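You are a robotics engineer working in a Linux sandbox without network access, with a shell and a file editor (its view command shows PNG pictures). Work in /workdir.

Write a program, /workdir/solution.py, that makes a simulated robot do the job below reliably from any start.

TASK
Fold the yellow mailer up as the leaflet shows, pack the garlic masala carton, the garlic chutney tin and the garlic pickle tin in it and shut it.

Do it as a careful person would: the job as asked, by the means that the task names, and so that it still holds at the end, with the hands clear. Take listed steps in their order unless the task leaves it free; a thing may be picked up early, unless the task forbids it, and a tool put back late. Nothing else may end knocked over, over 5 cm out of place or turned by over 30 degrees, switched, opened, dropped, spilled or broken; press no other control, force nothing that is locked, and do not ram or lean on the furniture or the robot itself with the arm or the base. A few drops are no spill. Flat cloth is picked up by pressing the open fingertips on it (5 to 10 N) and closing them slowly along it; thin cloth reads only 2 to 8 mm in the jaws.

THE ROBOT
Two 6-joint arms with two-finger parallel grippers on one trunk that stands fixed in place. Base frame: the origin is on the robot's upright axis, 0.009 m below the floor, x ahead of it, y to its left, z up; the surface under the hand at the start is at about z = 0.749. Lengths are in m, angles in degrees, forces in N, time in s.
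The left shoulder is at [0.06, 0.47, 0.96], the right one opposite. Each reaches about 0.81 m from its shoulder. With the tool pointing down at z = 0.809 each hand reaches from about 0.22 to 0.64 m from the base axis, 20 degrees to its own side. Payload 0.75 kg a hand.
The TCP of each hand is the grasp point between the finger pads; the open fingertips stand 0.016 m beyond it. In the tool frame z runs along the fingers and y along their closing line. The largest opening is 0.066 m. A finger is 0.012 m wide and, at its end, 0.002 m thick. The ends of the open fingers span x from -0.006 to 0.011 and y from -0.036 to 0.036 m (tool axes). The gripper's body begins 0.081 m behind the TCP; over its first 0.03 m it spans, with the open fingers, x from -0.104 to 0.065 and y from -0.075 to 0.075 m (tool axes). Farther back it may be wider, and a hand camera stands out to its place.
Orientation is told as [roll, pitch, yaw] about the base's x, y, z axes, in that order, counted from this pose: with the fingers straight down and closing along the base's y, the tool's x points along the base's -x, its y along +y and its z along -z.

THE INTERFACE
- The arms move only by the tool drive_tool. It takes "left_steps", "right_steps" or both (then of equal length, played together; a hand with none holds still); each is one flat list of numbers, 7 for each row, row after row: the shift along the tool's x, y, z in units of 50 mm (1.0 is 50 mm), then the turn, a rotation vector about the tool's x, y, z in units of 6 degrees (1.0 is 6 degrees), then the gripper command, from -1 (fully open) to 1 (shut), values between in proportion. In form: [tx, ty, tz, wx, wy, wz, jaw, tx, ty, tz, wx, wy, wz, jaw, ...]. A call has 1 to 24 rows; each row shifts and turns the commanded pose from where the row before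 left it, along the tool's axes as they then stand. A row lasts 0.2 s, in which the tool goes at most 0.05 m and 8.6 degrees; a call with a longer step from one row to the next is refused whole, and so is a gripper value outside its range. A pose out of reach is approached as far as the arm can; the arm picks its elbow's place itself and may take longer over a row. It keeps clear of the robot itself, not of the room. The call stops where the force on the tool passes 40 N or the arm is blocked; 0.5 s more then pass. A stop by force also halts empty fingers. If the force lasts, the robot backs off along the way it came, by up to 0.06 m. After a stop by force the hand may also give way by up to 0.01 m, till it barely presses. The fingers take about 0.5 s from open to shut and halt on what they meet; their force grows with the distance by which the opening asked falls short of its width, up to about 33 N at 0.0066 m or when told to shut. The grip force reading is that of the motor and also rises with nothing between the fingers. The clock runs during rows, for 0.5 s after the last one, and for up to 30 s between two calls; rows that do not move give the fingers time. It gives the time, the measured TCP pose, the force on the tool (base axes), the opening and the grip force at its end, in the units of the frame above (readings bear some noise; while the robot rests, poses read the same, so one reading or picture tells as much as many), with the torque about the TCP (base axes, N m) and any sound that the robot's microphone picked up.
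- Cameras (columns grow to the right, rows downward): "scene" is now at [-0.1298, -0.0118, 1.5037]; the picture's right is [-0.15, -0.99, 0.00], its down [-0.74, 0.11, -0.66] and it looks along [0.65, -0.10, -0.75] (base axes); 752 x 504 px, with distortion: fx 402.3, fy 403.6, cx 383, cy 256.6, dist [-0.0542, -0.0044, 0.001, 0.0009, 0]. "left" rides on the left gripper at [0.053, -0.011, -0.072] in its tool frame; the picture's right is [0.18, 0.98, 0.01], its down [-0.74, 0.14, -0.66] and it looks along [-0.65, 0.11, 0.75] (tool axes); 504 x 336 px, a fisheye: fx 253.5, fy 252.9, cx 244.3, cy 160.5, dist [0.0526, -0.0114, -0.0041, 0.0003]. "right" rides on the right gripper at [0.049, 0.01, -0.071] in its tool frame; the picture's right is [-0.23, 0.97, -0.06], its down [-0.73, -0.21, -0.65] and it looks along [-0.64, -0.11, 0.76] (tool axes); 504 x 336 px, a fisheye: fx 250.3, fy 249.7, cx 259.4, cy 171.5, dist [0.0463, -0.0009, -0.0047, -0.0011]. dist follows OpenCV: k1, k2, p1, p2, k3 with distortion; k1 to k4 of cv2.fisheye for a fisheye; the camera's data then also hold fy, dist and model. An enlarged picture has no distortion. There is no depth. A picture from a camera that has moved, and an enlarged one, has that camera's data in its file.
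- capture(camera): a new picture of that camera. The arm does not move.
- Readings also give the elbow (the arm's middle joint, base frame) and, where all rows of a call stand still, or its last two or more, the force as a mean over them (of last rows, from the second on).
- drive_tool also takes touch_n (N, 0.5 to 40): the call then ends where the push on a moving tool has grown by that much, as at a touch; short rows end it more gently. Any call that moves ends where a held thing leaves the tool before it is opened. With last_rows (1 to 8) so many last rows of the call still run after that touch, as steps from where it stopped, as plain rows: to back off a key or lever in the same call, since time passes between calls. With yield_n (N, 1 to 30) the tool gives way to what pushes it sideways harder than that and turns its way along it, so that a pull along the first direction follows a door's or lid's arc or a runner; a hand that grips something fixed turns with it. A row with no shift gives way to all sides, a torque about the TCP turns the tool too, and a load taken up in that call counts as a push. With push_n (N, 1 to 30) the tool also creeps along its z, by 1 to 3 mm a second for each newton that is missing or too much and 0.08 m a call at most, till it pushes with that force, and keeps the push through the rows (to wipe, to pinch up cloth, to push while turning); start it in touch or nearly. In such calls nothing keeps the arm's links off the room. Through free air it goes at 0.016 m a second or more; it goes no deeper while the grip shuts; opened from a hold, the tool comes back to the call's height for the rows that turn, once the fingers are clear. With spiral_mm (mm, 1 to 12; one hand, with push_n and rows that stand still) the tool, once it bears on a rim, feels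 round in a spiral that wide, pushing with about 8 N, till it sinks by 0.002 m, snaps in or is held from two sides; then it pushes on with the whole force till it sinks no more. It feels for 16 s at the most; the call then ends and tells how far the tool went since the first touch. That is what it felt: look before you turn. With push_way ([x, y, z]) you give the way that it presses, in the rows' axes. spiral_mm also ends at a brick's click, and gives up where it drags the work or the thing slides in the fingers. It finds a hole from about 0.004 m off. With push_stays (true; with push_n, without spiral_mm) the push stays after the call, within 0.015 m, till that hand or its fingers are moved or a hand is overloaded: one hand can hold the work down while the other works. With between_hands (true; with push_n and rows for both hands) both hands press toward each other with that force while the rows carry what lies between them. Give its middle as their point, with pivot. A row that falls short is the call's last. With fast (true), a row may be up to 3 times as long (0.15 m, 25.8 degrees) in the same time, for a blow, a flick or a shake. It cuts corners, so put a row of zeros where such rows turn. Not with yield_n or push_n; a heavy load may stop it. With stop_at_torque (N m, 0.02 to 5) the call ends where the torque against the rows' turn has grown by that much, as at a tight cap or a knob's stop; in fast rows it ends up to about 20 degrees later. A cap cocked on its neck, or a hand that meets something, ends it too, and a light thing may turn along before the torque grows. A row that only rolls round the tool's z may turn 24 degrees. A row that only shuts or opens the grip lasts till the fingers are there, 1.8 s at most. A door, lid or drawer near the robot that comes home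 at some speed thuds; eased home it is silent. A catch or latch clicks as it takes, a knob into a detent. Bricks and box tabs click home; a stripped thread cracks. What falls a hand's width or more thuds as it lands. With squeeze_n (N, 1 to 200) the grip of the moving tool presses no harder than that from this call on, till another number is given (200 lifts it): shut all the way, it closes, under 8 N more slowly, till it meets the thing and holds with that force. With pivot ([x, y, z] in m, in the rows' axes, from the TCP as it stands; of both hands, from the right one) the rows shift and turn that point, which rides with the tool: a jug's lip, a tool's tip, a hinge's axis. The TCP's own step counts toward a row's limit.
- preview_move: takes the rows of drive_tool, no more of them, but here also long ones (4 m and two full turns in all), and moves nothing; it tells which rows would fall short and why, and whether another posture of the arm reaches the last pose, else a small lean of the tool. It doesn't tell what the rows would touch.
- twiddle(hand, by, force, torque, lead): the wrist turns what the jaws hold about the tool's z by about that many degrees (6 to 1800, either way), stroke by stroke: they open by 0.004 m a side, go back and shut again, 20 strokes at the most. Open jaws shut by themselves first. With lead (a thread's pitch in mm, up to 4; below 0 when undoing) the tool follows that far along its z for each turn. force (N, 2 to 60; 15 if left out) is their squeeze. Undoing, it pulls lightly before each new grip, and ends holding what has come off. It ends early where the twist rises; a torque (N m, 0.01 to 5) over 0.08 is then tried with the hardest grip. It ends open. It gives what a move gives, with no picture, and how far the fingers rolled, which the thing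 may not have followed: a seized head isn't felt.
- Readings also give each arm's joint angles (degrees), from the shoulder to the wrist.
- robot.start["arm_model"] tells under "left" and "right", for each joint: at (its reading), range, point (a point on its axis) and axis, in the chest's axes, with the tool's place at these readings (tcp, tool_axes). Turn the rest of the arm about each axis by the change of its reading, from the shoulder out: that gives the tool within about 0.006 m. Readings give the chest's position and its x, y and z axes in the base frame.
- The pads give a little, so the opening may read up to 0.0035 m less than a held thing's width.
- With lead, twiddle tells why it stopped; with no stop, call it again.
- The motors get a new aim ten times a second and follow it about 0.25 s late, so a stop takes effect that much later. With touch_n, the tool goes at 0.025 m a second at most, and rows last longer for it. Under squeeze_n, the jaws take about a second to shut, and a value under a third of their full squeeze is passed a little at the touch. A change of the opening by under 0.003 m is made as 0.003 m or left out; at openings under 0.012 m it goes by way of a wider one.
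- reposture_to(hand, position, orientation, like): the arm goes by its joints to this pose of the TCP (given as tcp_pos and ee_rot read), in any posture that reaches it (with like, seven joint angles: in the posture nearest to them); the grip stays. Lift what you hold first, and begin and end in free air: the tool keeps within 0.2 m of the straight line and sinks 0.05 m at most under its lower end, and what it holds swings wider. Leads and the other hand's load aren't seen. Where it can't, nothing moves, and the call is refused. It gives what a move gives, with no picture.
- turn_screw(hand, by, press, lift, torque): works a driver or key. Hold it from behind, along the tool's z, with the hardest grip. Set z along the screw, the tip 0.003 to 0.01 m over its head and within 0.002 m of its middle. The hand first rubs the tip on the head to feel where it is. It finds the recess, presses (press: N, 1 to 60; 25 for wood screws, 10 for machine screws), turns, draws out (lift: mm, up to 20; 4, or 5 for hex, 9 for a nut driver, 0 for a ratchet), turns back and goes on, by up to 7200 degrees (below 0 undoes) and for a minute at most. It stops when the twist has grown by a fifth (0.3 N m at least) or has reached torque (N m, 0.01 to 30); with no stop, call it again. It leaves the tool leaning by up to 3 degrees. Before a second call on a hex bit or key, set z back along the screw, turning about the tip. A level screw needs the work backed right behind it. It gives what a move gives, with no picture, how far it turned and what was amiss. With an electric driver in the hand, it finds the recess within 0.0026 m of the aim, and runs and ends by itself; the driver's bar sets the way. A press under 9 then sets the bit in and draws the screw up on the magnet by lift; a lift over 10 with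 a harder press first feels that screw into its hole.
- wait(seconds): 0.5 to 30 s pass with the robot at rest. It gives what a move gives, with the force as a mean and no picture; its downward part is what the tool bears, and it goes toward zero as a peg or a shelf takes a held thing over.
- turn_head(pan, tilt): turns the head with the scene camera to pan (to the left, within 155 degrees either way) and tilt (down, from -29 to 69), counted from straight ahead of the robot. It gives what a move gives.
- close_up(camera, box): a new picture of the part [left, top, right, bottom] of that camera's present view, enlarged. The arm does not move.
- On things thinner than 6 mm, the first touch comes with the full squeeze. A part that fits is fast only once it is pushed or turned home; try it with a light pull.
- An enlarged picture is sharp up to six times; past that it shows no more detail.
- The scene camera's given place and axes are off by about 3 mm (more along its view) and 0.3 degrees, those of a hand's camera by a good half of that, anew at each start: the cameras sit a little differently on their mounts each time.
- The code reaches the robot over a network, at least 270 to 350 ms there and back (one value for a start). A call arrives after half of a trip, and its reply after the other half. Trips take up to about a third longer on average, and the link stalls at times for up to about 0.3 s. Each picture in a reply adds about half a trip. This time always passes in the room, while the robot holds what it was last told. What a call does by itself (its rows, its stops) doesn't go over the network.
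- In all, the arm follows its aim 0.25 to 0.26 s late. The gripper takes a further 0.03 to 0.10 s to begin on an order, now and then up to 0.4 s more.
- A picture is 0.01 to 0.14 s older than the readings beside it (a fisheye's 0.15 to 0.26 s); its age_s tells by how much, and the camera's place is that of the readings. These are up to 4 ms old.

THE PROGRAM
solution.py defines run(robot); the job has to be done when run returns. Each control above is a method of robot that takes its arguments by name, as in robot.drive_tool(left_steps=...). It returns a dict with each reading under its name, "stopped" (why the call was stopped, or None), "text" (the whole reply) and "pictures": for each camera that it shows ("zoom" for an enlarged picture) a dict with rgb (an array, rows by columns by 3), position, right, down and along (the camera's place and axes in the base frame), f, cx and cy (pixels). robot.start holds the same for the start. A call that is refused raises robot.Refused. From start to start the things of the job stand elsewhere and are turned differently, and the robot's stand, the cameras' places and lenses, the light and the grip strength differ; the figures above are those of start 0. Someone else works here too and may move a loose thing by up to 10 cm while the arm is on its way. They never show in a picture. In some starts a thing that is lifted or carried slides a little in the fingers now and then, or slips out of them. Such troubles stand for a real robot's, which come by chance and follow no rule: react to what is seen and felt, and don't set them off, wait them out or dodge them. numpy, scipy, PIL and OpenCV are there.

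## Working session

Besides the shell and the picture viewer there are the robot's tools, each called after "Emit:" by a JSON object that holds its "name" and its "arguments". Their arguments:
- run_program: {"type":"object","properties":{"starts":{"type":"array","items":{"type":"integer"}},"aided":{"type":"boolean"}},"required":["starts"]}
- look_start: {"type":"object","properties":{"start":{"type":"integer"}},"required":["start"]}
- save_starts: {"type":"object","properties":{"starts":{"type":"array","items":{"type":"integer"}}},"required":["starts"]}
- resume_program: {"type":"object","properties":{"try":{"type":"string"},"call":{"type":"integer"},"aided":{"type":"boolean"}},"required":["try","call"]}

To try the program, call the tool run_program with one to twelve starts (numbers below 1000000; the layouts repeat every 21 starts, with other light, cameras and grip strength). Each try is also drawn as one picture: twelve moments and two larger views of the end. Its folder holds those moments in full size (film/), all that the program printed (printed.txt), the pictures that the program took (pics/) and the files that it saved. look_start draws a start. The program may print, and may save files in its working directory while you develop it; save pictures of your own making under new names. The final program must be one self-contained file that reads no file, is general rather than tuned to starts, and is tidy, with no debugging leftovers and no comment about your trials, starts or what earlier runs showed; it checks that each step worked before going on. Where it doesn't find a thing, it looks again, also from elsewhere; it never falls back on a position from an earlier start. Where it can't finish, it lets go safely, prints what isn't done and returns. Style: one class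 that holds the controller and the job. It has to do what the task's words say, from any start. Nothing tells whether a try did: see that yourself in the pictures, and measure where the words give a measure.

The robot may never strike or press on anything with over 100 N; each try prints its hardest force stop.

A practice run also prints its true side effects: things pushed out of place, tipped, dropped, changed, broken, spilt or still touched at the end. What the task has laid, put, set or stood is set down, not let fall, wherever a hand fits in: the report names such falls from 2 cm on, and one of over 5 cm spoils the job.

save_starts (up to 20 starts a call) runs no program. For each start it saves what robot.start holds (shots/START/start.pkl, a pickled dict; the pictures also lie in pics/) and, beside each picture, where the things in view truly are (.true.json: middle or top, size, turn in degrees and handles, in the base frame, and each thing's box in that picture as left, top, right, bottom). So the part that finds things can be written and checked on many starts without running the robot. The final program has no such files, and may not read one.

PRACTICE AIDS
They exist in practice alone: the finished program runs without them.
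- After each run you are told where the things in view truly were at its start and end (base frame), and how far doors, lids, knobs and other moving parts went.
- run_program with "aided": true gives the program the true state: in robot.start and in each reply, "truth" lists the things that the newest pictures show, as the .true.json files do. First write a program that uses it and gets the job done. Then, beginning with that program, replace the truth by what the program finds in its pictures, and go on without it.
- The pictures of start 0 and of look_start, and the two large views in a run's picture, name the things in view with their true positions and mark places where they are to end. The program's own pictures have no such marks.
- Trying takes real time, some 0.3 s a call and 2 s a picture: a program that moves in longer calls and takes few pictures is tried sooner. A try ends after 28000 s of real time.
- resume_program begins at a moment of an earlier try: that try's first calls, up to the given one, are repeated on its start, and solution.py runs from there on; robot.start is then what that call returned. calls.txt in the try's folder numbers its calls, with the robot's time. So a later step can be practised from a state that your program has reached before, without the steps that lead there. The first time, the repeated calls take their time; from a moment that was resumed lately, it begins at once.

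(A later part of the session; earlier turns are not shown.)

```bash
cd /workdir && cat src/d_goods.py
```

```text
    # ------------------------------------------------------------------ the table and the goods

    def from_above(self, view, image, centre, half, height):
        """An image of the view, laid on a level plane, and the places of its cells."""
        axes = [np.arange(c - r, c + r, max(half) / 200) for c, r in zip(centre, half)]
        places = np.stack(np.meshgrid(*axes, self.mailer[2, 3] + height), -1)[:, :, 0]
        return sample(np.float32(image), project(view, places)), places

    @staticmethod
    def patches(mask, places):
        """Convex outlines and areas of the patches of a mask from above."""
        cell, mask = places[0, 1, 0] - places[0, 0, 0], np.uint8(mask)
        for kind, size in ((cv2.MORPH_CLOSE, 3), (cv2.MORPH_OPEN, 4)):
            mask = cv2.morphologyEx(mask, kind, np.ones((int(size / cell) * 2 + 1,) * 2))
        contours = cv2.findContours(mask, cv2.RETR_EXTERNAL, cv2.CHAIN_APPROX_SIMPLE)[0]
        return [(places[tuple(cv2.convexHull(contour)[:, 0].T[::-1])],
                 cv2.contourArea(contour) * cell ** 2) for contour in contours]

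    def find_table(self):
        """The table runs along its wood's grain and comes at least as near as the blank."""
        red, _ = self.from_above(self.scene, self.scene["rgb"][..., 0], (480, 0), (220, 480), 0)
        dy, dx = np.gradient(cv2.GaussianBlur(np.log(np.nan_to_num(red) + 10), (0, 0), 1.5))
        grain = cv2.blur(np.dstack([dx * dx - dy * dy, 2 * dx * dy]), (21, 21))
        votes, bins = np.histogram(bearing(grain[..., 0], grain[..., 1]) / 2, 50, (-50, 50))
        square = pose(self.mailer[:3, 3], rot("z", bins[votes.argmax()] + 1))
        blank = apply(inv(square) @ self.mailer, self.points)
        self.table = square @ pose((blank[:, 0].min(), 0, 0))

    def find_leaflet(self):
        """The leaflet's foot is the long near edge of the white patch behind the blank."""
        centre = self.mailer[:3, 3]
        white, places = self.from_above(self.scene, self.scene["rgb"].min(2),
                                        centre[:2] + [400, 0], (250, 480), 0)
        behind = abs(norm(places - centre, axis=2) - 445) < 115
        mask = white > np.nanpercentile(white[behind], [15, 97]).mean()
        feet = [(norm(b - a), (a + b) / 2, bearing(*(rot("z", 90) @ (b - a))[:2]))
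                for hull, area in self.patches(mask, places) if area > 15000
                for a, b in zip(hull, np.roll(hull, -1, 0))]
        feet = [foot for foot in feet if abs(foot[2]) < 50 and norm(foot[1] - centre) < 560]
        if feet:
            _, middle, direction = max(feet, key=lambda foot: foot[0])
            self.leaflet = pose(middle, rot("z", direction))

    def work_place(self, h, x, y, yaw, flat=False):
        """A pose for the mailer near the wished one, on the table and short of the leaflet."""
        place = pose((x, y * SIDE[h], self.mailer[2, 3]), rot("z", yaw * SIDE[h]))
        bearers = [(x, y * side, 0) for x, y in ((-60, 100), (-25, 165)) for side in (1, -1)]
        shift = max(0, -apply(inv(self.table) @ place, bearers)[:, 0].min())
        if flat and self.leaflet is not None:
            shift = min(shift, -apply(inv(self.leaflet) @ place, self.points)[:, 0].max() - 12)
        return pose(self.table[:3, 0] * shift) @ place

    def spot(self, name, view, centre, half):
        """Note a good's place and direction, if the picture shows it in that area."""
        channel, height = GOODS[name][:2]
        rgb = cv2.GaussianBlur(np.float32(view["rgb"]), (0, 0), 0.8) + 8
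        tint = np.log(rgb[..., channel] / np.delete(rgb, channel, 2).max(2))
        tint, places = self.from_above(view, tint, centre, half, height - 1.5)
        if channel == 0:  # wood is reddish itself
            tint -= np.median(np.r_[tint[tint > 0.1], np.zeros(tint.size // 12)]) + 0.25
        eye, found = view["pose"][:3, 3], []
        for level in (0, 0.12, 0.25):
            for hull, area in self.patches(tint > level, places):
                foot = eye + (hull - eye) * (1 + height / (eye[2] - hull[0, 2]))
                size, both = cv2.intersectConvexConvex(*np.float32([hull[:, :2], foot[:, :2]]))
                if size > 400 and area < 8000:
                    middle, sides, yaw = cv2.minAreaRect(both)
                    colour = np.nanpercentile(tint[norm(places[..., :2] - middle, axis=2) < 35], 92)
                    if min(sides) > 14 and max(sides) < 100 and colour > max(0.22, level + 0.12):
                        found.append((colour ** 2 * size, middle, yaw + 90 * (sides[0] < sides[1])))
        if found:
            _, middle, yaw = max(found)
            self.goods[name] = pose((*middle, self.mailer[2, 3] - 1.5), rot("z", yaw))
        return bool(found)

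    def find_goods(self, *names):
        """Look for goods with the head's camera, then with the hands' along the deck."""
        view = self.picture("scene")
        missing = [name for name in names if not self.spot(name, view, (480, 0), (300, 600))
                   or self.goods[name][0, 3] < DECK[0] + 65]
        for y in (400, 200):
            for h in SIDE:
                if missing:
                    above = hand((320, y, self.mailer[2, 3] + 270), spin=-170, lean=25)
                    self.go(h, self.at(h, above, OPEN, mailer=np.eye(4)))
                    view = self.picture(h)
                    missing = [name for name in missing
                               if not self.spot(name, view, (300, y * SIDE[h]), (200, 220))]
                    self.home(h)
        if missing:
            raise RuntimeError(f"the {missing[0]} is not to be seen")

    def grasp(self, name, place, leans):
        """The most comfortable grasp of a good: its margin, the hand and the fingertips' pose."""
        options = []
        h = LEFT if place[1, 3] > 0 else RIGHT
        for lean in leans:
            for yaw in range(0, 360, 180 if name == CARTON else 20):
                tips = place @ pose(axes=rot("z", yaw)) @ hand((0, 0, 9), spin=180, lean=lean)
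                margin = self.margin(h, tips)
                ease = min(margin, 12) - abs(lean) / 10 - abs(self.solve(h, tips, 1)[5] + 70) / 60
                options.append((ease, margin, h, tips))
        return max(options, key=lambda option: option[0])[1:]

    def take(self, name, leans):
        """Pick a good up across its width, aiming by the hand's camera; gives the hand."""
        for _ in range(8):
            margin, h, tips = self.grasp(name, self.goods[name], leans)
            if margin < 1:
                self.rake(h, name)
                continue
            self.go(h, (pose((0, 0, 50)) @ tips @ pose((10, 0, -60)), OPEN))
            for _ in range(4):
                self.move({h: (tips @ pose((10, 0, -60)), OPEN, np.zeros(3))}, free=True)
                last = self.goods[name]
                if not self.spot(name, self.picture(h), last[:2, 3], (140, 140)):
                    break
                now = self.goods[name]
                twist = ((heading(now) - heading(last) + 90) % 180 - 90) * (name == CARTON)
                tips = nudge(np.r_[(now - last)[:3, 3], 0, 0, twist], last[:3, 3]) @ tips
                if self.margin(h, tips) < -2:
                    break
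                if norm((now - last)[:3, 3]) < 8 and abs(twist) < 12:
                    self.move({h: (tips @ pose((0, 0, -26)), OPEN, np.zeros(3))}, free=True)
                    self.move({h: (tips, OPEN, np.zeros(3))}, step=9)
                    self.move({h: self.by(h, gap=0)}, still=3, squeeze_n=12)
                    if self.width(h) > 12:
                        return h
                    self.move({h: self.by(h, gap=OPEN)}, still=2)
            self.move({h: self.by(h, (0, 0, 60))})
            self.home(h)
            self.find_goods(name)
        raise RuntimeError(f"the {name} cannot be picked up")

    def rake(self, h, name):
        """Draw a good that is too far off to be grasped toward the arm's shoulder."""
        place = self.goods[name][:3, 3]
        outward = pose(place, rot("z", bearing(*(place - SHOULDER[h])[:2])))
        way = [(outward @ hand((x, 0, z), lean=50), 36, np.zeros(3))
               for x, z in ((20, 100), (62, 45), (62, 9), (-20, 9), (-10, 9), (-10, 100))]
        if self.margin(h, way[2][0], 36) < -2:
            raise RuntimeError(f"the {name} is out of reach")
        self.go(h, way[0])
        self.move({h: way[1:]}, step=12)
        self.home(h)
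        self.find_goods(name)

    def put_down(self, h):
        """Open the fingers a little and draw them off the good."""
        self.move({h: self.by(h, gap=min(OPEN, self.width(h) + 7))}, still=3)
        self.move({h: self.by(h, (0, 0, 30))}, step=8, squeeze_n=200)

    def clear_table(self, areas):
        """Set the goods aside that lie in these areas: (pose, length, right edge, left edge)."""
        def room(points):
            local = [(*apply(inv(place), points).T, *sizes) for place, *sizes in areas]
            return np.min([np.max([x - length, right - y, y - left], 0)
                           for x, y, _, length, right, left in local], 0)

        def handy(place, name):
            return self.grasp(name, place, GOODS[name][3:])[0] > 4

        grid = np.array([(x, y, self.mailer[2, 3] - 1.5)
                         for x in range(280, 660, 15) for y in range(-540, 541, 15)])
        x, y, _ = apply(inv(self.table), grid).T
        grid = grid[(x > 45) & (abs(y) < 490) & (room(grid) > 42)]
        if self.leaflet is not None:
            x, y, _ = apply(inv(self.leaflet), grid).T
            grid = grid[(x < -110) | (abs(y) > 330)]
        for name in [*GOODS] * 3:
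            place = self.goods[name]
            if room(place[:3, 3]) > 25 and handy(place, name):
                continue
            h = self.take(name, (0, -15, -30, -45, 20))
            place, grip = self.goods[name], self.tips(h)
            here = place[:3, 3]
            others = [good[:3, 3] for other, good in self.goods.items() if other != name]
            free = grid[norm(grid[:, None] - others, axis=2).min(1) > 95]
            motions = (nudge(np.r_[point - here, 0, 0, twist], here)
                       for point in free[np.argsort(norm(free - here, axis=1))]
                       for twist in (0, 35, -35, 70, -70))
            motion = next((motion for motion in motions if self.margin(h, motion @ grip) > 5
                           and handy(motion @ place, name)), np.eye(4))
            self.move({h: [(pose((0, 0, 36)) @ tips, 0, np.zeros(3))
                           for tips in (grip, motion @ grip)]}, step=18, free=True)
            if self.width(h) > 12:
                self.move({h: self.by(h, (0, 0, -37))}, step=8)
                self.put_down(h)
            self.move({h: self.by(h, (0, 0, 60))})
            self.home(h)
            self.find_goods(name)

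    def pack(self, name):
        """Set a good down at its place in the tray, where the wings and the flap will miss it."""
        _, _, (x, y), lean = GOODS[name]
        for _ in range(4):
            self.find_goods(name)
            if (abs(apply(inv(self.mailer), self.goods[name][:3, 3]))[:2] < [55, 80]).all():
                return
            h = self.take(name, [lean])
            half = self.width(h) / 2 + 1

            def at(x, y, z):
                return self.mailer @ hand((x, y, z + 10.5), spin=180, lean=lean), 0, np.zeros(3)

            self.move({h: self.by(h, (0, 0, 90))})
            self.swing({h: [self.solve(h, at(-25, 200 * SIDE[h], 88)[0])]})
            self.look()
            across = np.sign(y) * (58 - half)
            land, stay = {1: (52 - half, 60 - half), 0: (4, 4), -1: (half - 58, half - 51)}[
                round(x / 30)]
            if self.width(h) > 12:
                self.move({h: [at(-20, across, 85), at(np.clip(land, -20, 12), across, 70),
                               at(land, across, 33)]}, step=18, free=True)
            if self.width(h) > 12:
                self.move({h: [at(land, across, -1), at(stay, across, -1)]}, step=5)
                self.put_down(h)
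            self.move({h: [self.by(h, (-12, 0, 65)), self.by(h, (-20, 170, 80))]})
            self.home(h)
            self.look()
        raise RuntimeError(f"the {name} is not in the mailer")
```

```bash
cd /workdir && cat src/e_fold.py
```

```text
    # ------------------------------------------------------------------ moves on the card

    def hold(self, h, spots, tilts, z=0, gap=56, force=8):
        """Hold the mailer down with the open fingers' tips, at the first spot within reach."""
        def at(choice, height, out=0, push=0):
            x, y, tilt = choice
            tips = hand((x - out / 10, y + out, z + height), tilt, spin=-90)
            return self.at(h, tips, gap, (0, 0, -push))

        for _ in range(5):
            best = max(((*spot, tilt) for spot in spots for tilt in tilts),
                       key=lambda choice: min(self.margin(h, at(choice, 10)[0], gap), 4))
            self.go(h, at(best, 125 - z, 200 - best[1]))
            if self.look():
                self.move({h: [at(best, 100 - z, 8), at(best, 25)]}, free=True)
                self.move({h: at(best, 11)}, free=True)
                self.move({h: [at(best, 4), at(best, 4, 0, force)]}, step=3)
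                if self.look():
                    return
                self.leave(h)
        raise RuntimeError("the mailer does not stay under the hand")

    def leave(self, h):
        """Take a hand up off the mailer and out to its own side."""
        _, y, z = apply(inv(self.mailer), self.tips(h)[:3, 3])
        up, out = max(25, 90 - z), max(30, 215 - y * SIDE[h])
        self.move({h: self.by(h, (0, 0, 10))}, step=5)
        self.move({h: [self.by(h, (0, 0, up)), self.by(h, (-10, out, up + 40))]})

    def grab_wall(self, h):
        """Hold the finished tray by a side wall."""
        def at(shift, gap=34, push=0):
            return self.at(h, hand(np.add((-40, 94.7, 42), shift), lean=30), gap, (0, 0, -push))

        for _ in range(5):
            self.go(h, at((-10, 70, 80)))
            if self.look():
                self.move({h: at((-10, 0, 40))}, free=True)
                self.move({h: at(0)})
                self.move({h: at(0, 0)}, still=3, squeeze_n=200)
                if 6 < self.width(h) < 13:
                    self.move({h: at(0, 0, 8)})
                    return self.look()
                self.free_wall(h)
        raise RuntimeError("the tray's wall cannot be grasped")

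    def free_wall(self, h):
        self.move({h: self.by(h)})
        self.move({h: self.by(h, gap=30)}, still=2)
        self.move({h: [self.by(h, (-12, 0, 40)), self.by(h, (-10, 140, 80))]})

    def lift_edge(self, h, name, x, y, radius, top):
        """Bend a flat panel up by the friction of the shut fingers on its free edge."""
        def at(angle, out, up, push=0):
            point = (x, y + radius * cos(angle) + out, radius * sin(angle) + up)
            return self.at(h, hand(point, 7), 0, (0, -push, 0))

        for depth, push in ((3.5, 3), (4.5, 3), (3, 3.5), (5, 2.5), (2, 3), (6, 3.5)):
            start = self.slope(h, name)
            self.go(h, at(0, 25, 70))
            self.move({h: at(0, 10, 20)}, free=True, squeeze_n=200)
            self.move({h: at(0, 9, 5)}, free=True)
            self.move({h: at(0, 9, -depth)}, step=3)
            landed = apply(self.tool(h, self.joints(h)), TIP)[2] - self.mailer[2, 3]
            self.move({h: at(0, 2, landed - 1.5, push * (start < 4))}, step=2)
            self.move({h: at(0, 2 - 10 * (start >= 4), landed + 4, push * (start < 4))}, step=1)
            self.move({h: [at(angle, -8, 0) if start >= 4 else
                           at(angle, 2, landed, push * np.interp(angle, (20, 60), (1, 0.6)))
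                           for angle in np.linspace(0, top, 6)[1:]]}, step=3)
            self.move({h: [at(top / 2, 4, 0), at(top / 2, 25, 5), at(top / 2, 45, 55)]}, step=12)
            self.look(h, **{name: (0, 60)})
            if self.slope(h, name) > 17:
                return
        raise RuntimeError(f"the {h} {name} does not come up off the table")

    def pinch(self, h, name, point, toward, bend=1, spin=0, gap=40, back=50, **angles):
        """Take a panel by its faces, coming along its plane; angles bend it as the jaws shut."""
        grip, angles = hand((*point, 0), 90, toward, spin), {**self.angles(h), **angles}
        now, held = frame(name, self.angles(h)) @ grip, frame(name, angles) @ grip

        def at(off, up=0, opening=gap):
            x, y, z = apply(now, (0, 0, -off))
            z = up + max(z, 4 + abs(held[2, 1]) * gap / 2)
            return self.at(h, pose((x, y, z), held[:3, :3]), opening)

        self.go(h, at(back + 15, 25), bend)
        self.move({h: at(back)}, free=True)
        self.move({h: [at(25), at(0)]}, step=14)
        self.move({h: at(0, 0, 8)}, still=1, squeeze_n=200)
        self.move({h: self.at(h, held)}, still=2)
        self.pinched[h] = name, grip
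        if self.has_card(h):
            self.expect(h, **angles)
        return self.has_card(h)

    def has_card(self, h):
        return 0.8 < self.width(h) < 6

    def turn(self, h, mailer=None, hold=0, **goal):
        """Bend creases to these angles by the pinched panel, and slide the mailer to a pose."""
        if not self.has_card(h):
            return
        (name, grip), start = self.pinched[h], self.angles(h)
        mailer = self.mailer if mailer is None else mailer
        count = np.ceil(max([steps_between(self.mailer, mailer, 12, 4),
                             *(abs(goal[key] - start[key]) / 5 for key in goal)]))
        way = []
        for share in np.arange(1, count + 1) / count:
            angles = {key: a + (goal.get(key, a) - a) * share for key, a in start.items()}
            way.append(self.at(h, frame(name, angles) @ grip,
                               mailer=blend(self.mailer, mailer, share)))
        self.move({h: way}, step=12, turn=8)
        self.mailer = mailer
        self.expect(h, **goal)
        if hold:
            self.wait(hold)

    def release(self, h, gap=30, back=60, away=(0, 40, 50)):
        self.move({h: self.by(h, gap=gap)}, still=1)
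        self.move({h: self.by(h, (0, 0, 8), back)}, step=15)
        self.move({h: self.by(h, away)})

    def relocate(self, place, near=(25, 8)):
        """Slide the mailer to a pose, unless it is near it: by a side wall, or else by a wing."""
        for _ in range(3):
            if steps_between(self.mailer, place, *near) < 1:
                return
            h = RIGHT if heading(self.mailer) + heading(place) > self.mailer[1, 3] / 3 else LEFT
            if self.angles(h)["inner"] > 70:
                self.grab_wall(h)
                tips = inv(self.mailer) @ self.tips(h)
                self.move({h: [(blend(self.mailer, place, share) @ tips, 0, np.zeros(3))
                               for share in (0, 0.5, 1)]}, step=10, turn=3)
                self.mailer = place
                self.free_wall(h)
            else:
                self.pinch(h, "wing", (205, 120), 30, gap=30)
                self.turn(h, place)
                self.release(h, away=(0, 90, 20))
            self.look()

    # ------------------------------------------------------------------ the steps of the job

    def survey(self):
        """Find the mailer, the table and the leaflet, and calibrate both arms on the blank."""
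        self.home(LEFT, RIGHT)
        self.find_blank()
        self.find_table()
        self.find_leaflet()
        for h in SIDE:
            self.calibrate(h)

    def ear_reach(self, h):
        tips = frame("back_ear", {"back": 9, "back_ear": 45}) @ hand((103, 120, 0), 90, 60)
        q = self.solve(h, self.at(h, tips)[0], -1)
        return min(*(q - JOINT_RANGE[0]), *(JOINT_RANGE[1] - q))

    def make_room(self):
        front, back = sorted(SIDE, key=self.ear_reach)
        flat, middle = self.work_place(back, 340, 20, 5, True), self.work_place(front, 340, 0, 0)
        beside = sorted((-155 * SIDE[back], 250 * SIDE[back]))
        self.find_goods(*GOODS)
        self.clear_table([(self.mailer, 270, *beside), (flat, 280, *beside), (flat, 65, -235, 235),
                          (self.work_place(front, 395, 70, -24), 65,
                           *sorted((-235 * SIDE[front], 290 * SIDE[front]))),
                          (middle, 100, -235, 235), (middle, 30, -325, 325)])

    def raise_wall(self, h, wall):
        """Fold the back or the front wall up, with one of its ears as a handle."""
        ahead, ear = (1 if wall == "back" else -1), wall + "_ear"
        places = [self.work_place(h, 340, 20, 5, True),
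                  self.work_place(OTHER[h] if wall == "back" else h, 395, 70, -24),
                  self.work_place(h, 340, 0, 0)]
        start, end = places[:2] if wall == "back" else places[1:]
        for _ in range(4):
            if wall == "front":
                self.relocate(start)
            spots = [(90, 90), (160, 70)] if self.angles(h)["back"] < 10 else []
            self.hold(OTHER[h], [*spots, (10 * ahead, 153), (10 * ahead, 195)], (14, 27, 36))
            if self.slope(h, ear) < 17:
                self.lift_edge(h, ear, 88 * ahead, 95, 56, 60)
            now, far = self.angles(h), wall == "back" and self.ear_reach(h) < 1
            raised = {wall: max(now[wall], 4.5 + 4.5 * ahead),
                      ear: max(now[ear], 49.5 - 4.5 * ahead - 0.6 * now[wall])}
            self.pinch(h, ear, (103 * ahead, 120),
                       *((115, 1) if far else (96 - 36 * ahead, -ahead)), **raised)
            self.leave(OTHER[h])
            self.home(OTHER[h])
            if wall == "back":
                self.turn(h, start)
            if not far:
                self.turn(h, **{wall: 70, ear: 20})
                self.turn(h, **{wall: 110, ear: 0})
                self.turn(h, **{wall: 140, ear: -24})
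                self.turn(h, end)
                self.turn(h, hold=15, **{wall: 148})
                self.turn(h, **{wall: 86, ear: 5})
            self.release(h)
            self.look(h, **{wall: (0, 100)})
            if self.angles(h)[wall] > 72:
                return
        raise RuntimeError(f"the {wall} wall does not stay up")

    def fold_ears(self, h):
        self.relocate(self.work_place(h, 340, 0, 0))
        self.hold(OTHER[h], [(0, 153)], [27])
        for ear in ("back_ear", "front_ear"):
            for top in (136, 142, 148):
                wall = self.angles(h)["back"]
                if ear == "back_ear":
                    self.pinch(h, ear, (101, 128), 58, -1, back=55)
                    self.turn(h, back_ear=40)
                    self.turn(h, back_ear=70, back=min(wall, 75))
                else:
                    self.pinch(h, ear, (-101, 125), 180, back=40)
                self.turn(h, hold=15, **{ear: top})
                self.turn(h, **{ear: 82})
                self.turn(h, back=wall)
                self.release(h, back=35, away=(-10, 50, 50))
                self.look(h, **{ear: (-8, 100)})
                if self.angles(h)[ear] > 68:
                    break
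            else:
                raise RuntimeError(f"the {h} {ear} does not stay folded in")
        self.leave(OTHER[h])

    def crease_side(self, h):
        """Soften the creases at the foot and the top of an outer wall."""
        self.relocate(self.work_place(h, 340, 0, 0))
        self.hold(OTHER[h], [(-15, 44)], [12], gap=28, force=10)
        for _ in range(4):
            if self.slope(h, "inner") < 17:
                self.lift_edge(h, "inner", 0, 165, 63, 76)
            top = max(self.slope(h, "inner"), 42) - self.angles(h)["outer"]
            self.pinch(h, "inner", (-5, 210), 104, back=45, top=top, inner=0)
            self.turn(h, outer=45, top=30)
            self.turn(h, hold=10, outer=92, top=5)
            self.turn(h, outer=55, top=22)
            self.release(h, back=35, away=(0, 60, 20))
            self.look(h, outer=(0, 80), top=(0, 60))
            if self.angles(h)["outer"] > 35:
                return
        raise RuntimeError(f"the {h} outer wall does not come up")

    def gather(self, h):
        """Draw the front and the back wall upright, by pressing on the ears of one side."""
        now = self.angles(h)

        def at(share, up, push=0):
            angles = {**now, **{wall: now[wall] + (91 - now[wall]) * share
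                                for wall in ("back", "front")}}
            ends = []
            for ear, ahead in (("back_ear", 1), ("front_ear", -1)):
                rim = np.array([(ahead * np.interp(y, (95, 127, 151), (121.5, 119, 106)), y, 0)
                                for y in range(100, 150)])
                nearest = abs(apply(frame(ear, now), rim)[:, 0] - 33 * ahead).argmin()
                ends.append(apply(frame(ear, angles), rim[nearest]))
            y = unit(ends[0] - ends[1])
            x = unit(np.cross(y, [0, -sin(5), -cos(5)]))
            tips = pose(np.mean(ends, 0) + [0, 0, up], np.c_[x, y, np.cross(x, y)])
            return self.at(h, tips, norm(ends[0] - ends[1]) - 2, (0, 0, -push))

        self.move({h: at(0, 30)}, free=True)
        self.move({h: at(0, 10)}, free=True)
        self.move({h: [at(0, 1), at(0, -2, 8)]}, step=3)
        for share in (0.5, 1):
            self.move({h: at(share, -3, 8)}, still=1)

    def rolling(self, h, outer, curl, push=0, shift=(0, 0, 0)):
        """The target at which the leading finger lies on a side wall that is rolled so far."""
        top, slope = min(90, 0.85 * curl), outer + curl
        panel = frame("inner", {"outer": outer, "top": top, "inner": curl - top})
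        tilt = np.interp(slope, (90, 150, 185, 230), (30, 26, 24, 0))
        point = apply(panel, (-16, np.interp(slope, (150, 200), (210, 216)), -2))
        if slope < 73:
            point = apply(panel, (-16, 228, -1.5)) + [0, 1 - 18 * cos(73), -18 * sin(73)]
        gap = min(62, (102 - point[1]) / cos(tilt)) if slope > 175 else 62
        force = push * np.array([0, -sin(max(slope, 73)) * (slope < 180), cos(max(slope, 73))])
        return self.at(h, hand(point + shift, tilt, lean=15) @ pose((0, gap / 2, 0)), gap, force)

    def roll_side(self, h):
        """Roll a side wall up and in over the ears, till its tabs click into the base."""
        def at(z, gap=0, push=0, y=94.7):
            return self.at(h, hand((-16, y, z), lean=15), gap, (0, 0, -push))

        other, clicks = OTHER[h], self.clicks
        self.move({other: [self.by(other, (0, 0, 12)), self.by(other, (0, 0, 90))]}, step=20)
        if self.angles(other)["inner"] > 70:
            self.hold(other, [(-15, 95)], [14], 62.5, gap=40, force=6)
        else:
            self.look()
            self.gather(other)
        now = self.angles(h)
        start = now["outer"], now["top"] + now["inner"], 0
        self.go(h, self.rolling(h, *start, (0, 40, 50)))
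        self.move({h: self.rolling(h, *start, (0, 25, 0))}, free=True)
        stages = [start, (72, 48, 1), (84, 68, 1.5), (88, 88, 2), (89, 105, 3), (90, 125, 3),
                  (90, 145, 2), (90, 168, 0)]
        self.move({h: [self.rolling(h, *stage) for a, b in zip(stages, stages[1:])
                       for stage in np.linspace(a, b, 4)]}, step=6)
        self.expect(h, outer=90, top=85, inner=95, back=89, front=89, back_ear=90, front_ear=90)
        for _ in range(3):
            for _ in range(4):
                self.move({h: at(20)}, still=3, squeeze_n=200)
                flat = self.width(h) < 11
                self.move({h: at(12, 0, 10)}, step=2)
                if flat or self.clicks >= clicks + 2:
                    break
            self.move({h: at(18)}, step=3)
            self.move({h: at(18, 26)}, still=2)
            self.move({h: at(80, 26)})
            self.move({h: at(80)}, still=1, free=True)
            self.move({h: [at(68), at(62.5, 0, 17)]}, step=3)
            self.move({h: at(80)}, step=6)
            if self.clicks >= clicks + 2:
                self.expect(h, top=90, inner=90)
                self.leave(h)
                self.leave(other)
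                return self.look()
            self.move({h: [at(80, 50, y=80), at(40, 50, y=80), at(20, 26, y=89)]}, step=6)
        raise RuntimeError(f"the {h} inner wall's tabs do not click home")

    def fold_wing(self, h):
        self.relocate(self.work_place(RIGHT, 362, 0, -7 * (1 - SIDE[h])), (16, 5))
        self.grab_wall(OTHER[h])
        for top in (152, 156, 160):
            self.pinch(h, "wing", (213, 125), 0, gap=26, back=45)
            self.turn(h, hold=15, wing=top)
            self.turn(h, wing=90)
            self.release(h, gap=24, back=45, away=(0, 110, 20))
            self.look(h, flap=(-24, 12), wing=(0, 110))
            if self.angles(h)["wing"] > 80:
                break
        else:
            raise RuntimeError(f"the {h} wing does not stay folded in")
        if h == LEFT:
            self.free_wall(RIGHT)

    def fold_flap(self):
        for _ in range(3):
            self.pinch(RIGHT, "flap", (287, 45), 48, spin=180, gap=30)
            self.turn(RIGHT, hold=10, flap=100)
            self.turn(RIGHT, flap=56)
            self.release(RIGHT, gap=24, away=(0, 50, 50))
            self.look(flap=(-20, 80))
            if self.angles(RIGHT)["flap"] > 40:
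                return
        raise RuntimeError("the tuck flap does not stay bent")

    def cupping(self, lid, flap, radius, lean, slack=0, push=0, up=0):
        """The target at which one finger lies on the tuck flap and the other behind the lid."""
        angles = {"back": 90, "lid": lid, "flap": flap}
        point = apply(frame("flap", angles), (244.8 + radius, 0, -1.5))
        gap = min(OPEN, (radius * sin(flap) + 1.5 - 1.5 * cos(flap) + slack) / cos(lid - lean))
        tips = pose(point, rot("y", -lean)) @ hand((gap / 2, 0, up), 15, spin=-90)
        return self.at(RIGHT, tips, gap, (0, 0, -push))

    def pressing(self, lid, lean=0, gap=60, push=3):
        """The target at which the fingertips lie on the lid near its front edge."""
        point = apply(frame("lid", {"back": 90, "lid": lid}), (210, 0, -1.5))
        tips = pose(point, rot("y", -lean)) @ hand((-gap / 2, 0, 0), 15, spin=-90)
        return self.at(RIGHT, tips, gap, (0, 0, -push))

    def shut_lid(self):
        """Squeeze the flap against the lid, lower both into the tray and press the lid home."""
        def cup(*stages):
            self.move({RIGHT: [self.cupping(*stage) for a, b in zip(stages, stages[1:])
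                               for stage in np.linspace(a, b, 5)]}, step=4)

        lid, flap = self.angles(RIGHT)["lid"], self.angles(RIGHT)["flap"]
        self.go(RIGHT, self.at(RIGHT, hand((0, 200, 250), 15, spin=-90), 60))
        for up in (30, 8):
            self.move({RIGHT: self.cupping(lid, flap, 46, lid, 20, 0, up)}, free=True)
        cup((lid, flap, 46, lid, 14, 0), (0, 75, 46, 0, 10, 1), (0, 95, 46, 0, 5, 3),
            (0, 115, 44, 0, 3, 4), (0, 132, 42, 0, 0, 3), (0, 147, 42, 0, 0, 0))
        self.free_wall(LEFT)
        cup((0, 147, 42, 0, 0, 4), (15, 147, 42, 15, 0, 8), (30, 147, 42, 30, 0, 8),
            (45, 145, 42, 38, 0, 5), (60, 135, 37, 37, 0, 4), (72, 112, 33, 36, 0, 4))
        self.move({RIGHT: [self.pressing(74, 20, 48), self.pressing(77)]}, step=4, turn=4)
        for _ in range(3):
            self.move({RIGHT: [self.pressing(84, push=4), self.pressing(90, push=6),
                               self.pressing(91, push=14)]}, step=3, still=5)
            self.leave(RIGHT)
            self.wait(5)
            self.expect(RIGHT, lid=90, flap=90)
            self.look(lid=(30, 94))
            if self.angles(RIGHT)["lid"] > 86:
                return
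            self.move({RIGHT: self.pressing(self.angles(RIGHT)["lid"] - 25, push=0)}, free=True)
        raise RuntimeError("the lid does not stay shut")

    def steps(self):
        second, first = sorted(SIDE, key=self.ear_reach)
        return [("setting the goods aside", self.make_room),
                ("raising the back wall", self.raise_wall, first, "back"),
                ("raising the front wall", self.raise_wall, second, "front"),
                *((f"folding the {h} ears in", self.fold_ears, h) for h in (second, first)),
                *(step for h in (first, second)
                  for step in ((f"raising the {h} outer wall", self.crease_side, h),
                               (f"rolling the {h} inner wall in", self.roll_side, h))),
                *((f"packing the {name}", self.pack, name) for name in GOODS),
                *((f"folding the {h} wing", self.fold_wing, h) for h in SIDE),
                ("folding the tuck flap", self.fold_flap),
                ("shutting the lid", self.shut_lid)]

    def let_go(self):
        """Open both hands a little and take them clear."""
        for h in SIDE:
            if norm(self.want[h][:3] - HOME) > 1:
                self.move({h: self.by(h, gap=min(OPEN, self.width(h) + 16))}, still=3)
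                self.move({h: self.by(h, (0, 0, 10), 45)}, step=8)
                self.leave(h)
                self.home(h)

    def run(self):
        todo = [("the whole job",)]
        try:
            self.survey()
            todo = self.steps()
            while todo:
                _, step, *arguments = todo[0]
                step(*arguments)
                todo.pop(0)
        except (RuntimeError, self.robot.Refused) as trouble:
            print(f"Stopped: {trouble}. Not done: {', '.join(step[0] for step in todo)}.")
        try:
            self.let_go()
        except (RuntimeError, self.robot.Refused) as trouble:
            print(f"The hands are not clear: {trouble}.")


def run(robot):
    MailerJob(robot).run()
```

```bash
cd /workdir && cat src/c_eyes.py
```

```text
    # ------------------------------------------------------------------ seeing the mailer

    def build_blank(self):
        """Sample the panels' edges on both faces and draw a map of the flat blank."""
        self.map = np.full((500, 500), 255, np.uint8)
        edges = []
        for k, (name, side) in enumerate(PARTS):
            half = np.array(PANELS[name][3], float)
            both = [half, half[::-1] * [1, -1]]
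            loops = [both[side < 0] if PANELS[name][2] == 90 else np.vstack(both)]
            cv2.fillPoly(self.map, [np.int32(np.round(loops[0] + [150, 250]))], k)
            if name == "base":
                loops += [(np.array(SLOT) * [x, y])[::x * y] for x in (1, -1) for y in (1, -1)]
            for loop in loops:
                for a, b in zip(loop, np.roll(loop, -1, 0)):
                    count, (x, y) = int(norm(b - a) // 4), unit(b - a)
                    edges += [[*a + (b - a) * (i + 0.5) / count, face, y, -x, 0, k]
                              for i in range(count) for face in (1.5, -1.5)]
        edges = np.array(edges)
        self.points, self.outward, self.owner = edges[:, :3], edges[:, 3:6], edges[:, 6].astype(int)
        self.cut = self.panel_at(self.points + 2 * self.outward) == 255

    def panel_at(self, points):
        cell = np.clip(np.round(points[..., :2] + [150, 250]), 0, 499).astype(int)
        return self.map[cell[..., 1], cell[..., 0]]

    def angles(self, h):
        return {name: self.folds[part(name, SIDE[h])] for name in PANELS}

    def slope(self, h, name):
        return np.degrees(np.arccos(min(frame(name, self.angles(h))[2, 2], 1)))

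    def expect(self, h, **angles):
        for name, angle in angles.items():
            self.folds[part(name, SIDE[h])] = angle

    def shape(self, place, folds):
        """The panels' frames and the edge samples in the base frame."""
        frames = [place]
        for (name, side), angle in zip(PARTS[1:], folds[1:]):
            frames.append(frames[part(PANELS[name][0], side)] @ crease(name, side, angle))
        frames = np.array(frames)
        own = frames[self.owner]
        return frames, np.einsum("nij,nj->ni", own[:, :3, :3], self.points) + own[:, :3, 3]

    def picture(self, camera, box=None):
        """A picture with its camera's true pose, its yellowness and what hides things in it."""
        if box is None:
            reply = self.robot.capture(camera=camera)
        else:
            reply = self.robot.close_up(camera=camera, box=box)
        view = dict(reply["pictures"][camera if box is None else "zoom"])
        view["pose"] = pose(np.array(view["position"]) * 1e3,
                            np.c_[view["right"], view["down"], view["along"]])
        if camera in SIDE:
            view["mount"] = inv(self.reading(camera)) @ view["pose"]
            view["pose"] = self.camera(camera, self.joints(camera), view["mount"])
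        smooth = cv2.GaussianBlur(np.float32(view["rgb"]), (0, 0), 0.9)
        yellow = np.maximum(smooth[..., 1] - smooth[..., 2], 0)
        view["yellow"] = yellow / max(np.percentile(yellow, 98), 30)
        view["arms"] = [self.balls(h, self.joints(h), self.width(h)) for h in SIDE]
        return view

    def camera(self, h, q, mount):
        return self.tool(h, q) @ nudge(self.errors[h][2]) @ mount

    def outline(self, view, place, folds):
        """The edge samples at which the yellow should end, their pixels and their normals."""
        frames, points = self.shape(place, folds)
        eye, axes = view["pose"][:3, 3], frames[self.owner, :3, :3]
        rays, ranges = unit(points - eye), norm(points - eye, axis=1)
        outward = np.einsum("nij,nj->ni", axes, self.outward)
        face = axes[:, :, 2] * self.points[:, 2:]
        pixels = project(view, points)
        seen = ((pixels > 6) & (pixels < np.array(view["yellow"].shape[::-1]) - 7)).all(1)
        if eye[0] < DECK[0]:
            seen &= eye[0] + rays[:, 0] * (DECK[1] - eye[2]) / rays[:, 2] > DECK[0] + 8
        for centres, radii in view["arms"]:
            along, away = rays @ (centres - eye).T, norm(centres - eye, axis=1)
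            seen &= ~((away ** 2 - along ** 2 < (radii + 3) ** 2) & (along > radii + 10)
                      & (along < ranges[:, None] + radii)).any(1)
        on_card, probes = np.zeros(len(points), bool), [points, points - face + 3 * outward]
        for k, back in enumerate(inv(frames)):
            start, ends = apply(back, eye), apply(back, probes)
            share = start[2] / (start[2] - ends[..., 2] + 1e-9)
            hit = self.panel_at(start + (ends - start) * share[..., None]) == k
            seen &= ~(hit[0] & (self.owner != k) & ((1 - share[0]) * ranges > 2))
            on_card |= hit[1]
        flank = (outward * rays).sum(1)
        flutes = self.cut & (flank < -0.35)
        seen &= np.where((face * rays).sum(1) < 0, flutes | ~on_card, flutes & on_card)
        dark = project(view, points + np.where(flank[:, None] < -0.35, -face, outward)) - pixels
        normals = unit(project(view, points + np.cross(outward, face)) - pixels)[:, ::-1] * [1, -1]
        normals *= np.sign((normals * dark).sum(1))[:, None]
        return seen, pixels[seen], normals[seen]

    def search(self, view, place, pivot, spread):
        """The mailer's best pose within a wide spread, by a shrinking random search."""
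        seen = self.outline({**view, "arms": []}, place, self.folds)[0]
        frames, points = self.shape(place, self.folds)
        outward = np.einsum("nij,nj->ni", frames[self.owner, :3, :3], self.outward)[seen][::2]
        points, shade = points[seen][::2] - pivot, np.log(view["yellow"] + 0.25)
        random = np.random.default_rng(0)
        tries = random.uniform(-1, 1, (6000, 6)) * spread
        for probe, scatter in ((14, 0.12), (10, 0.08), (7, 0.05), (5, 0.025), (3, 0)):
            turns, shifts = from_turn(tries[:, 3:]).transpose(0, 2, 1), pivot + tries[:, None, :3]
            light, dark = (sample(shade, project(view, (points + d * outward) @ turns + shifts))
                           for d in (-probe, probe))
            best = tries[np.argsort(-np.nansum(np.clip(light - dark, -0.45, 0.45), 1))[:20]]
            tries = np.repeat(best, 50, 0) + random.normal(size=(1000, 6)) * spread * scatter
        return nudge(best[0], pivot) @ place

    def align(self, view, place, folds, pivot, spread):
        """Pull the model's edges onto the picture's.

        Gives the pose, the folds, the share of edges that were met and the fit's covariance.
        """
        loose = np.flatnonzero(spread)
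        prior, change = np.diag(np.r_[spread[loose], 0.5] ** -2.0), np.zeros(len(spread))

        def state(x):
            return nudge(x, pivot) @ place, folds + x[6:]

        for reach in (14, 9, 6, 4, 3, 2.5):
            seen, pixels, normals = self.outline(view, *state(change))
            offsets, contrast = find_edges(view["yellow"], pixels, normals, reach)
            moved = [project(view, self.shape(*state(change + d))[1][seen])
                     for d in np.eye(len(change))[loose] * 0.1]
            slopes = np.c_[((moved - pixels) * normals).sum(2).T / 0.1, np.ones(len(pixels))]
            step = np.zeros(len(prior))
            for _ in range(6):
                miss = offsets - slopes @ step
                weight = np.clip(contrast / 0.08 - 0.5, 0, 1) / (1 + (4 * miss / reach) ** 2) / 2
                cover = inv(slopes.T * weight @ slopes + prior)
                step = cover @ (slopes.T @ (weight * offsets) - prior @ np.r_[change[loose], 0])
            change[loose] += step[:-1]
        met = ((abs(miss) < 1.5) & (contrast > 0.06)).sum() / max(len(miss), 60)
        return *state(change), met, cover

    def scan(self, view, k, angles):
        """Set one fold to the angle at which the picture shows the most of the model's edges."""
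        scores = []
        for self.folds[k] in angles:
            _, pixels, normals = self.outline(view, self.mailer, self.folds)
            offsets, contrast = find_edges(view["yellow"], pixels, normals, 5)
            found = np.clip(contrast / 0.08 - 0.5, 0, 1) * (1 - (offsets / 6) ** 2)
            scores.append((found - 0.45).sum())
        self.folds[k] = angles[np.argmax(scores)]

    def zoom(self, border):
        """A close-up of the mailer and of a border round it, in pixels."""
        pixels = project(self.scene, self.shape(self.mailer, self.folds)[1])
        corners = [pixels.min(0) - border, pixels.max(0) + border]
        corners = np.clip(corners, 0, self.scene["yellow"].shape[::-1])
        return self.picture("scene", [int(x) for x in corners.ravel()])

    def look(self, h=LEFT, height=0, **unsure):
        """Measure the mailer's pose and folds; true if it lies about where it was thought to.

        Folds named with a range of angles are searched over that range.
        """
        before = self.mailer
        spread = np.r_[8, 8, height, 0, 0, 3, 0, np.where(abs(self.folds[1:]) > 4, 4, 1.5)]
        for attempt in range(3):
            if attempt:
                self.mailer = self.search(self.zoom(90), before, before[:3, 3],
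                                          np.array([80, 80, 0, 0, 0, 20]) * (attempt + 0.5))
            view, pivot = self.zoom(22), self.mailer[:3, 3]
            if unsure:
                self.mailer = self.align(view, self.mailer, self.folds, pivot, spread)[0]
            for name, (low, high) in unsure.items():
                self.scan(view, part(name, SIDE[h]), np.arange(low, high + 1, 4.0))
                spread[6 + part(name, SIDE[h])] = 8
            place, folds, met, _ = self.align(view, self.mailer, self.folds, pivot, spread)
            if met > 0.6:
                self.mailer, self.folds = place, folds
                return steps_between(before, place, 12, 5) < 1
        self.mailer = before
        raise RuntimeError("the mailer is not in the shape that it should have")

    def find_blank(self):
        """Find the flat blank, and the table's height from its size in the picture."""
        for pan in (0, 30, -30):
            self.reply = self.robot.turn_head(pan=pan, tilt=52)
            self.scene = self.picture("scene")
            guess = pose(rot("z", pan) @ [340, 0, 745], rot("z", pan))
            self.mailer = self.search(self.scene, guess, guess[:3, 3], [140, 200, 0, 0, 0, 55])
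            try:
                self.look(height=30)
                return self.look(height=5)
            except RuntimeError:
                continue
        raise RuntimeError("the mailer is not to be seen")

    # ------------------------------------------------------------------ calibrating the arms

    def sighting(self, h, spread):
        """A hand camera's pose over the blank as its picture shows it, or None."""
        view, q = self.picture(h), self.joints(h)
        pivot = self.tool(h, q)[:3, 3]
        place = self.search(view, self.mailer, pivot, np.repeat(spread, 3))
        loose = np.r_[np.repeat([20, 8], 3), np.zeros(len(PARTS))]
        place, _, met, cover = self.align(view, place, self.folds, pivot, loose)
        if met < 0.6:
            return None
        noise = cover[:6, :6] + np.diag(np.repeat([0.4, 0.1], 3) ** 2)
        return {"joints": q, "mount": view["mount"], "view": view,
                "tool": self.mailer @ inv(place) @ view["pose"] @ inv(view["mount"]),
                "weight": inv(np.linalg.cholesky(noise))}

    @staticmethod
    def camera_shift(views):
        """How far a hand camera sits off its given place, from the open fingers' outlines."""
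        red = np.mean([view["rgb"][..., 0] for view in views], 0) / 120
        view = {**views[0], "pose": np.mean([view["mount"] for view in views], 0)}
        shift = np.zeros(3)
        edges = np.array([np.linspace(*(edge * [1, side, 1])[::side], 10)
                          for side in (1, -1) for edge in FINGER_EDGES])

        def misses(x, ends, normals, clear):
            off = project(view, edges - x).reshape(-1, 2) - ends
            return np.r_[(off * normals).sum(1)[clear], 0.2 * x]

        for reach in (12, 6, 3, 2):
            pixels = project(view, edges - shift)
            normals = (unit(np.gradient(pixels, axis=1))[..., ::-1] * [-1, 1]).reshape(-1, 2)
            offsets, contrast = find_edges(red, pixels.reshape(-1, 2), normals, reach)
            ends = pixels.reshape(-1, 2) + normals * offsets[:, None]
            shift = least_squares(misses, shift, loss="cauchy", f_scale=reach / 5,
                                  args=(ends, normals, contrast > 0.06)).x
        return shift

    def fit_errors(self, h, sightings):
        """Find the errors of an arm's joints, stand and camera that explain its sightings."""
        likely = np.zeros((3, 6))
        likely[2, :3] = self.camera_shift([seen["view"] for seen in sightings])
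        spread = np.array([[2, 1.5, 1.5, 3, 3, 3], [6, 6, 6, 0.4, 0.4, 0.4],
                           [0.3, 0.3, 0.4, 0.2, 0.2, 0.2]])

        def misses(x):
            self.errors[h] = x.reshape(3, 6)
            off = [seen["weight"] @ difference(self.camera(h, seen["joints"], np.eye(4)),
                                               seen["tool"]) for seen in sightings]
            return np.r_[np.ravel(off), ((self.errors[h] - likely) / spread).ravel()]

        fit = least_squares(misses, self.errors[h].ravel(), loss="soft_l1", f_scale=2, ftol=1e-4)
        self.errors[h] = fit.x.reshape(3, 6)

    def calibrate(self, h):
        """Look at the flat blank with a hand's camera from many sides and fit the arm's errors."""
        stations = [((70, 110, 120), 12, 110, -20), ((100, 150, 70), 5, 90, 10),
                    ((30, 120, 70), 40, 100, 0), ((110, 170, 60), 25, 30, -40),
                    ((20, 190, 50), 8, 90, -90), ((20, 20, 45), 20, 90, -80),
                    ((150, 110, 55), 35, 130, -110), ((130, 90, 50), 18, 150, -190)]
        sightings = []
        for (x, y, z), tilt, toward, spin in stations * 2:
            x, y, z = self.mailer[:3, 3] * [0.7, 0.8 * SIDE[h], 1] + [x + 100, y, z]
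            tips = self.at(h, hand((x, y, z + 40 * (not sightings)), tilt, toward, spin),
                           mailer=np.eye(4))[0]
            if self.margin(h, tips) < 3:
                continue
            self.swing({h: [self.solve(h, tips)]}, OPEN)
            self.move({h: self.by(h, (0, 0, -4))}, free=True)
            if len(sightings) % 4 == 0 and not self.look():
                sightings = []
            seen = self.sighting(h, (8, 3) if sightings else (20, 8))
            if seen:
                sightings.append(seen)
                self.fit_errors(h, sightings)
            if len(sightings) == len(stations):
                break
        self.move({h: self.by(h, (0, 0, 60))})
        self.home(h)
        if len(sightings) < 5:
            raise RuntimeError(f"the {h} hand's camera does not make out the blank")
```

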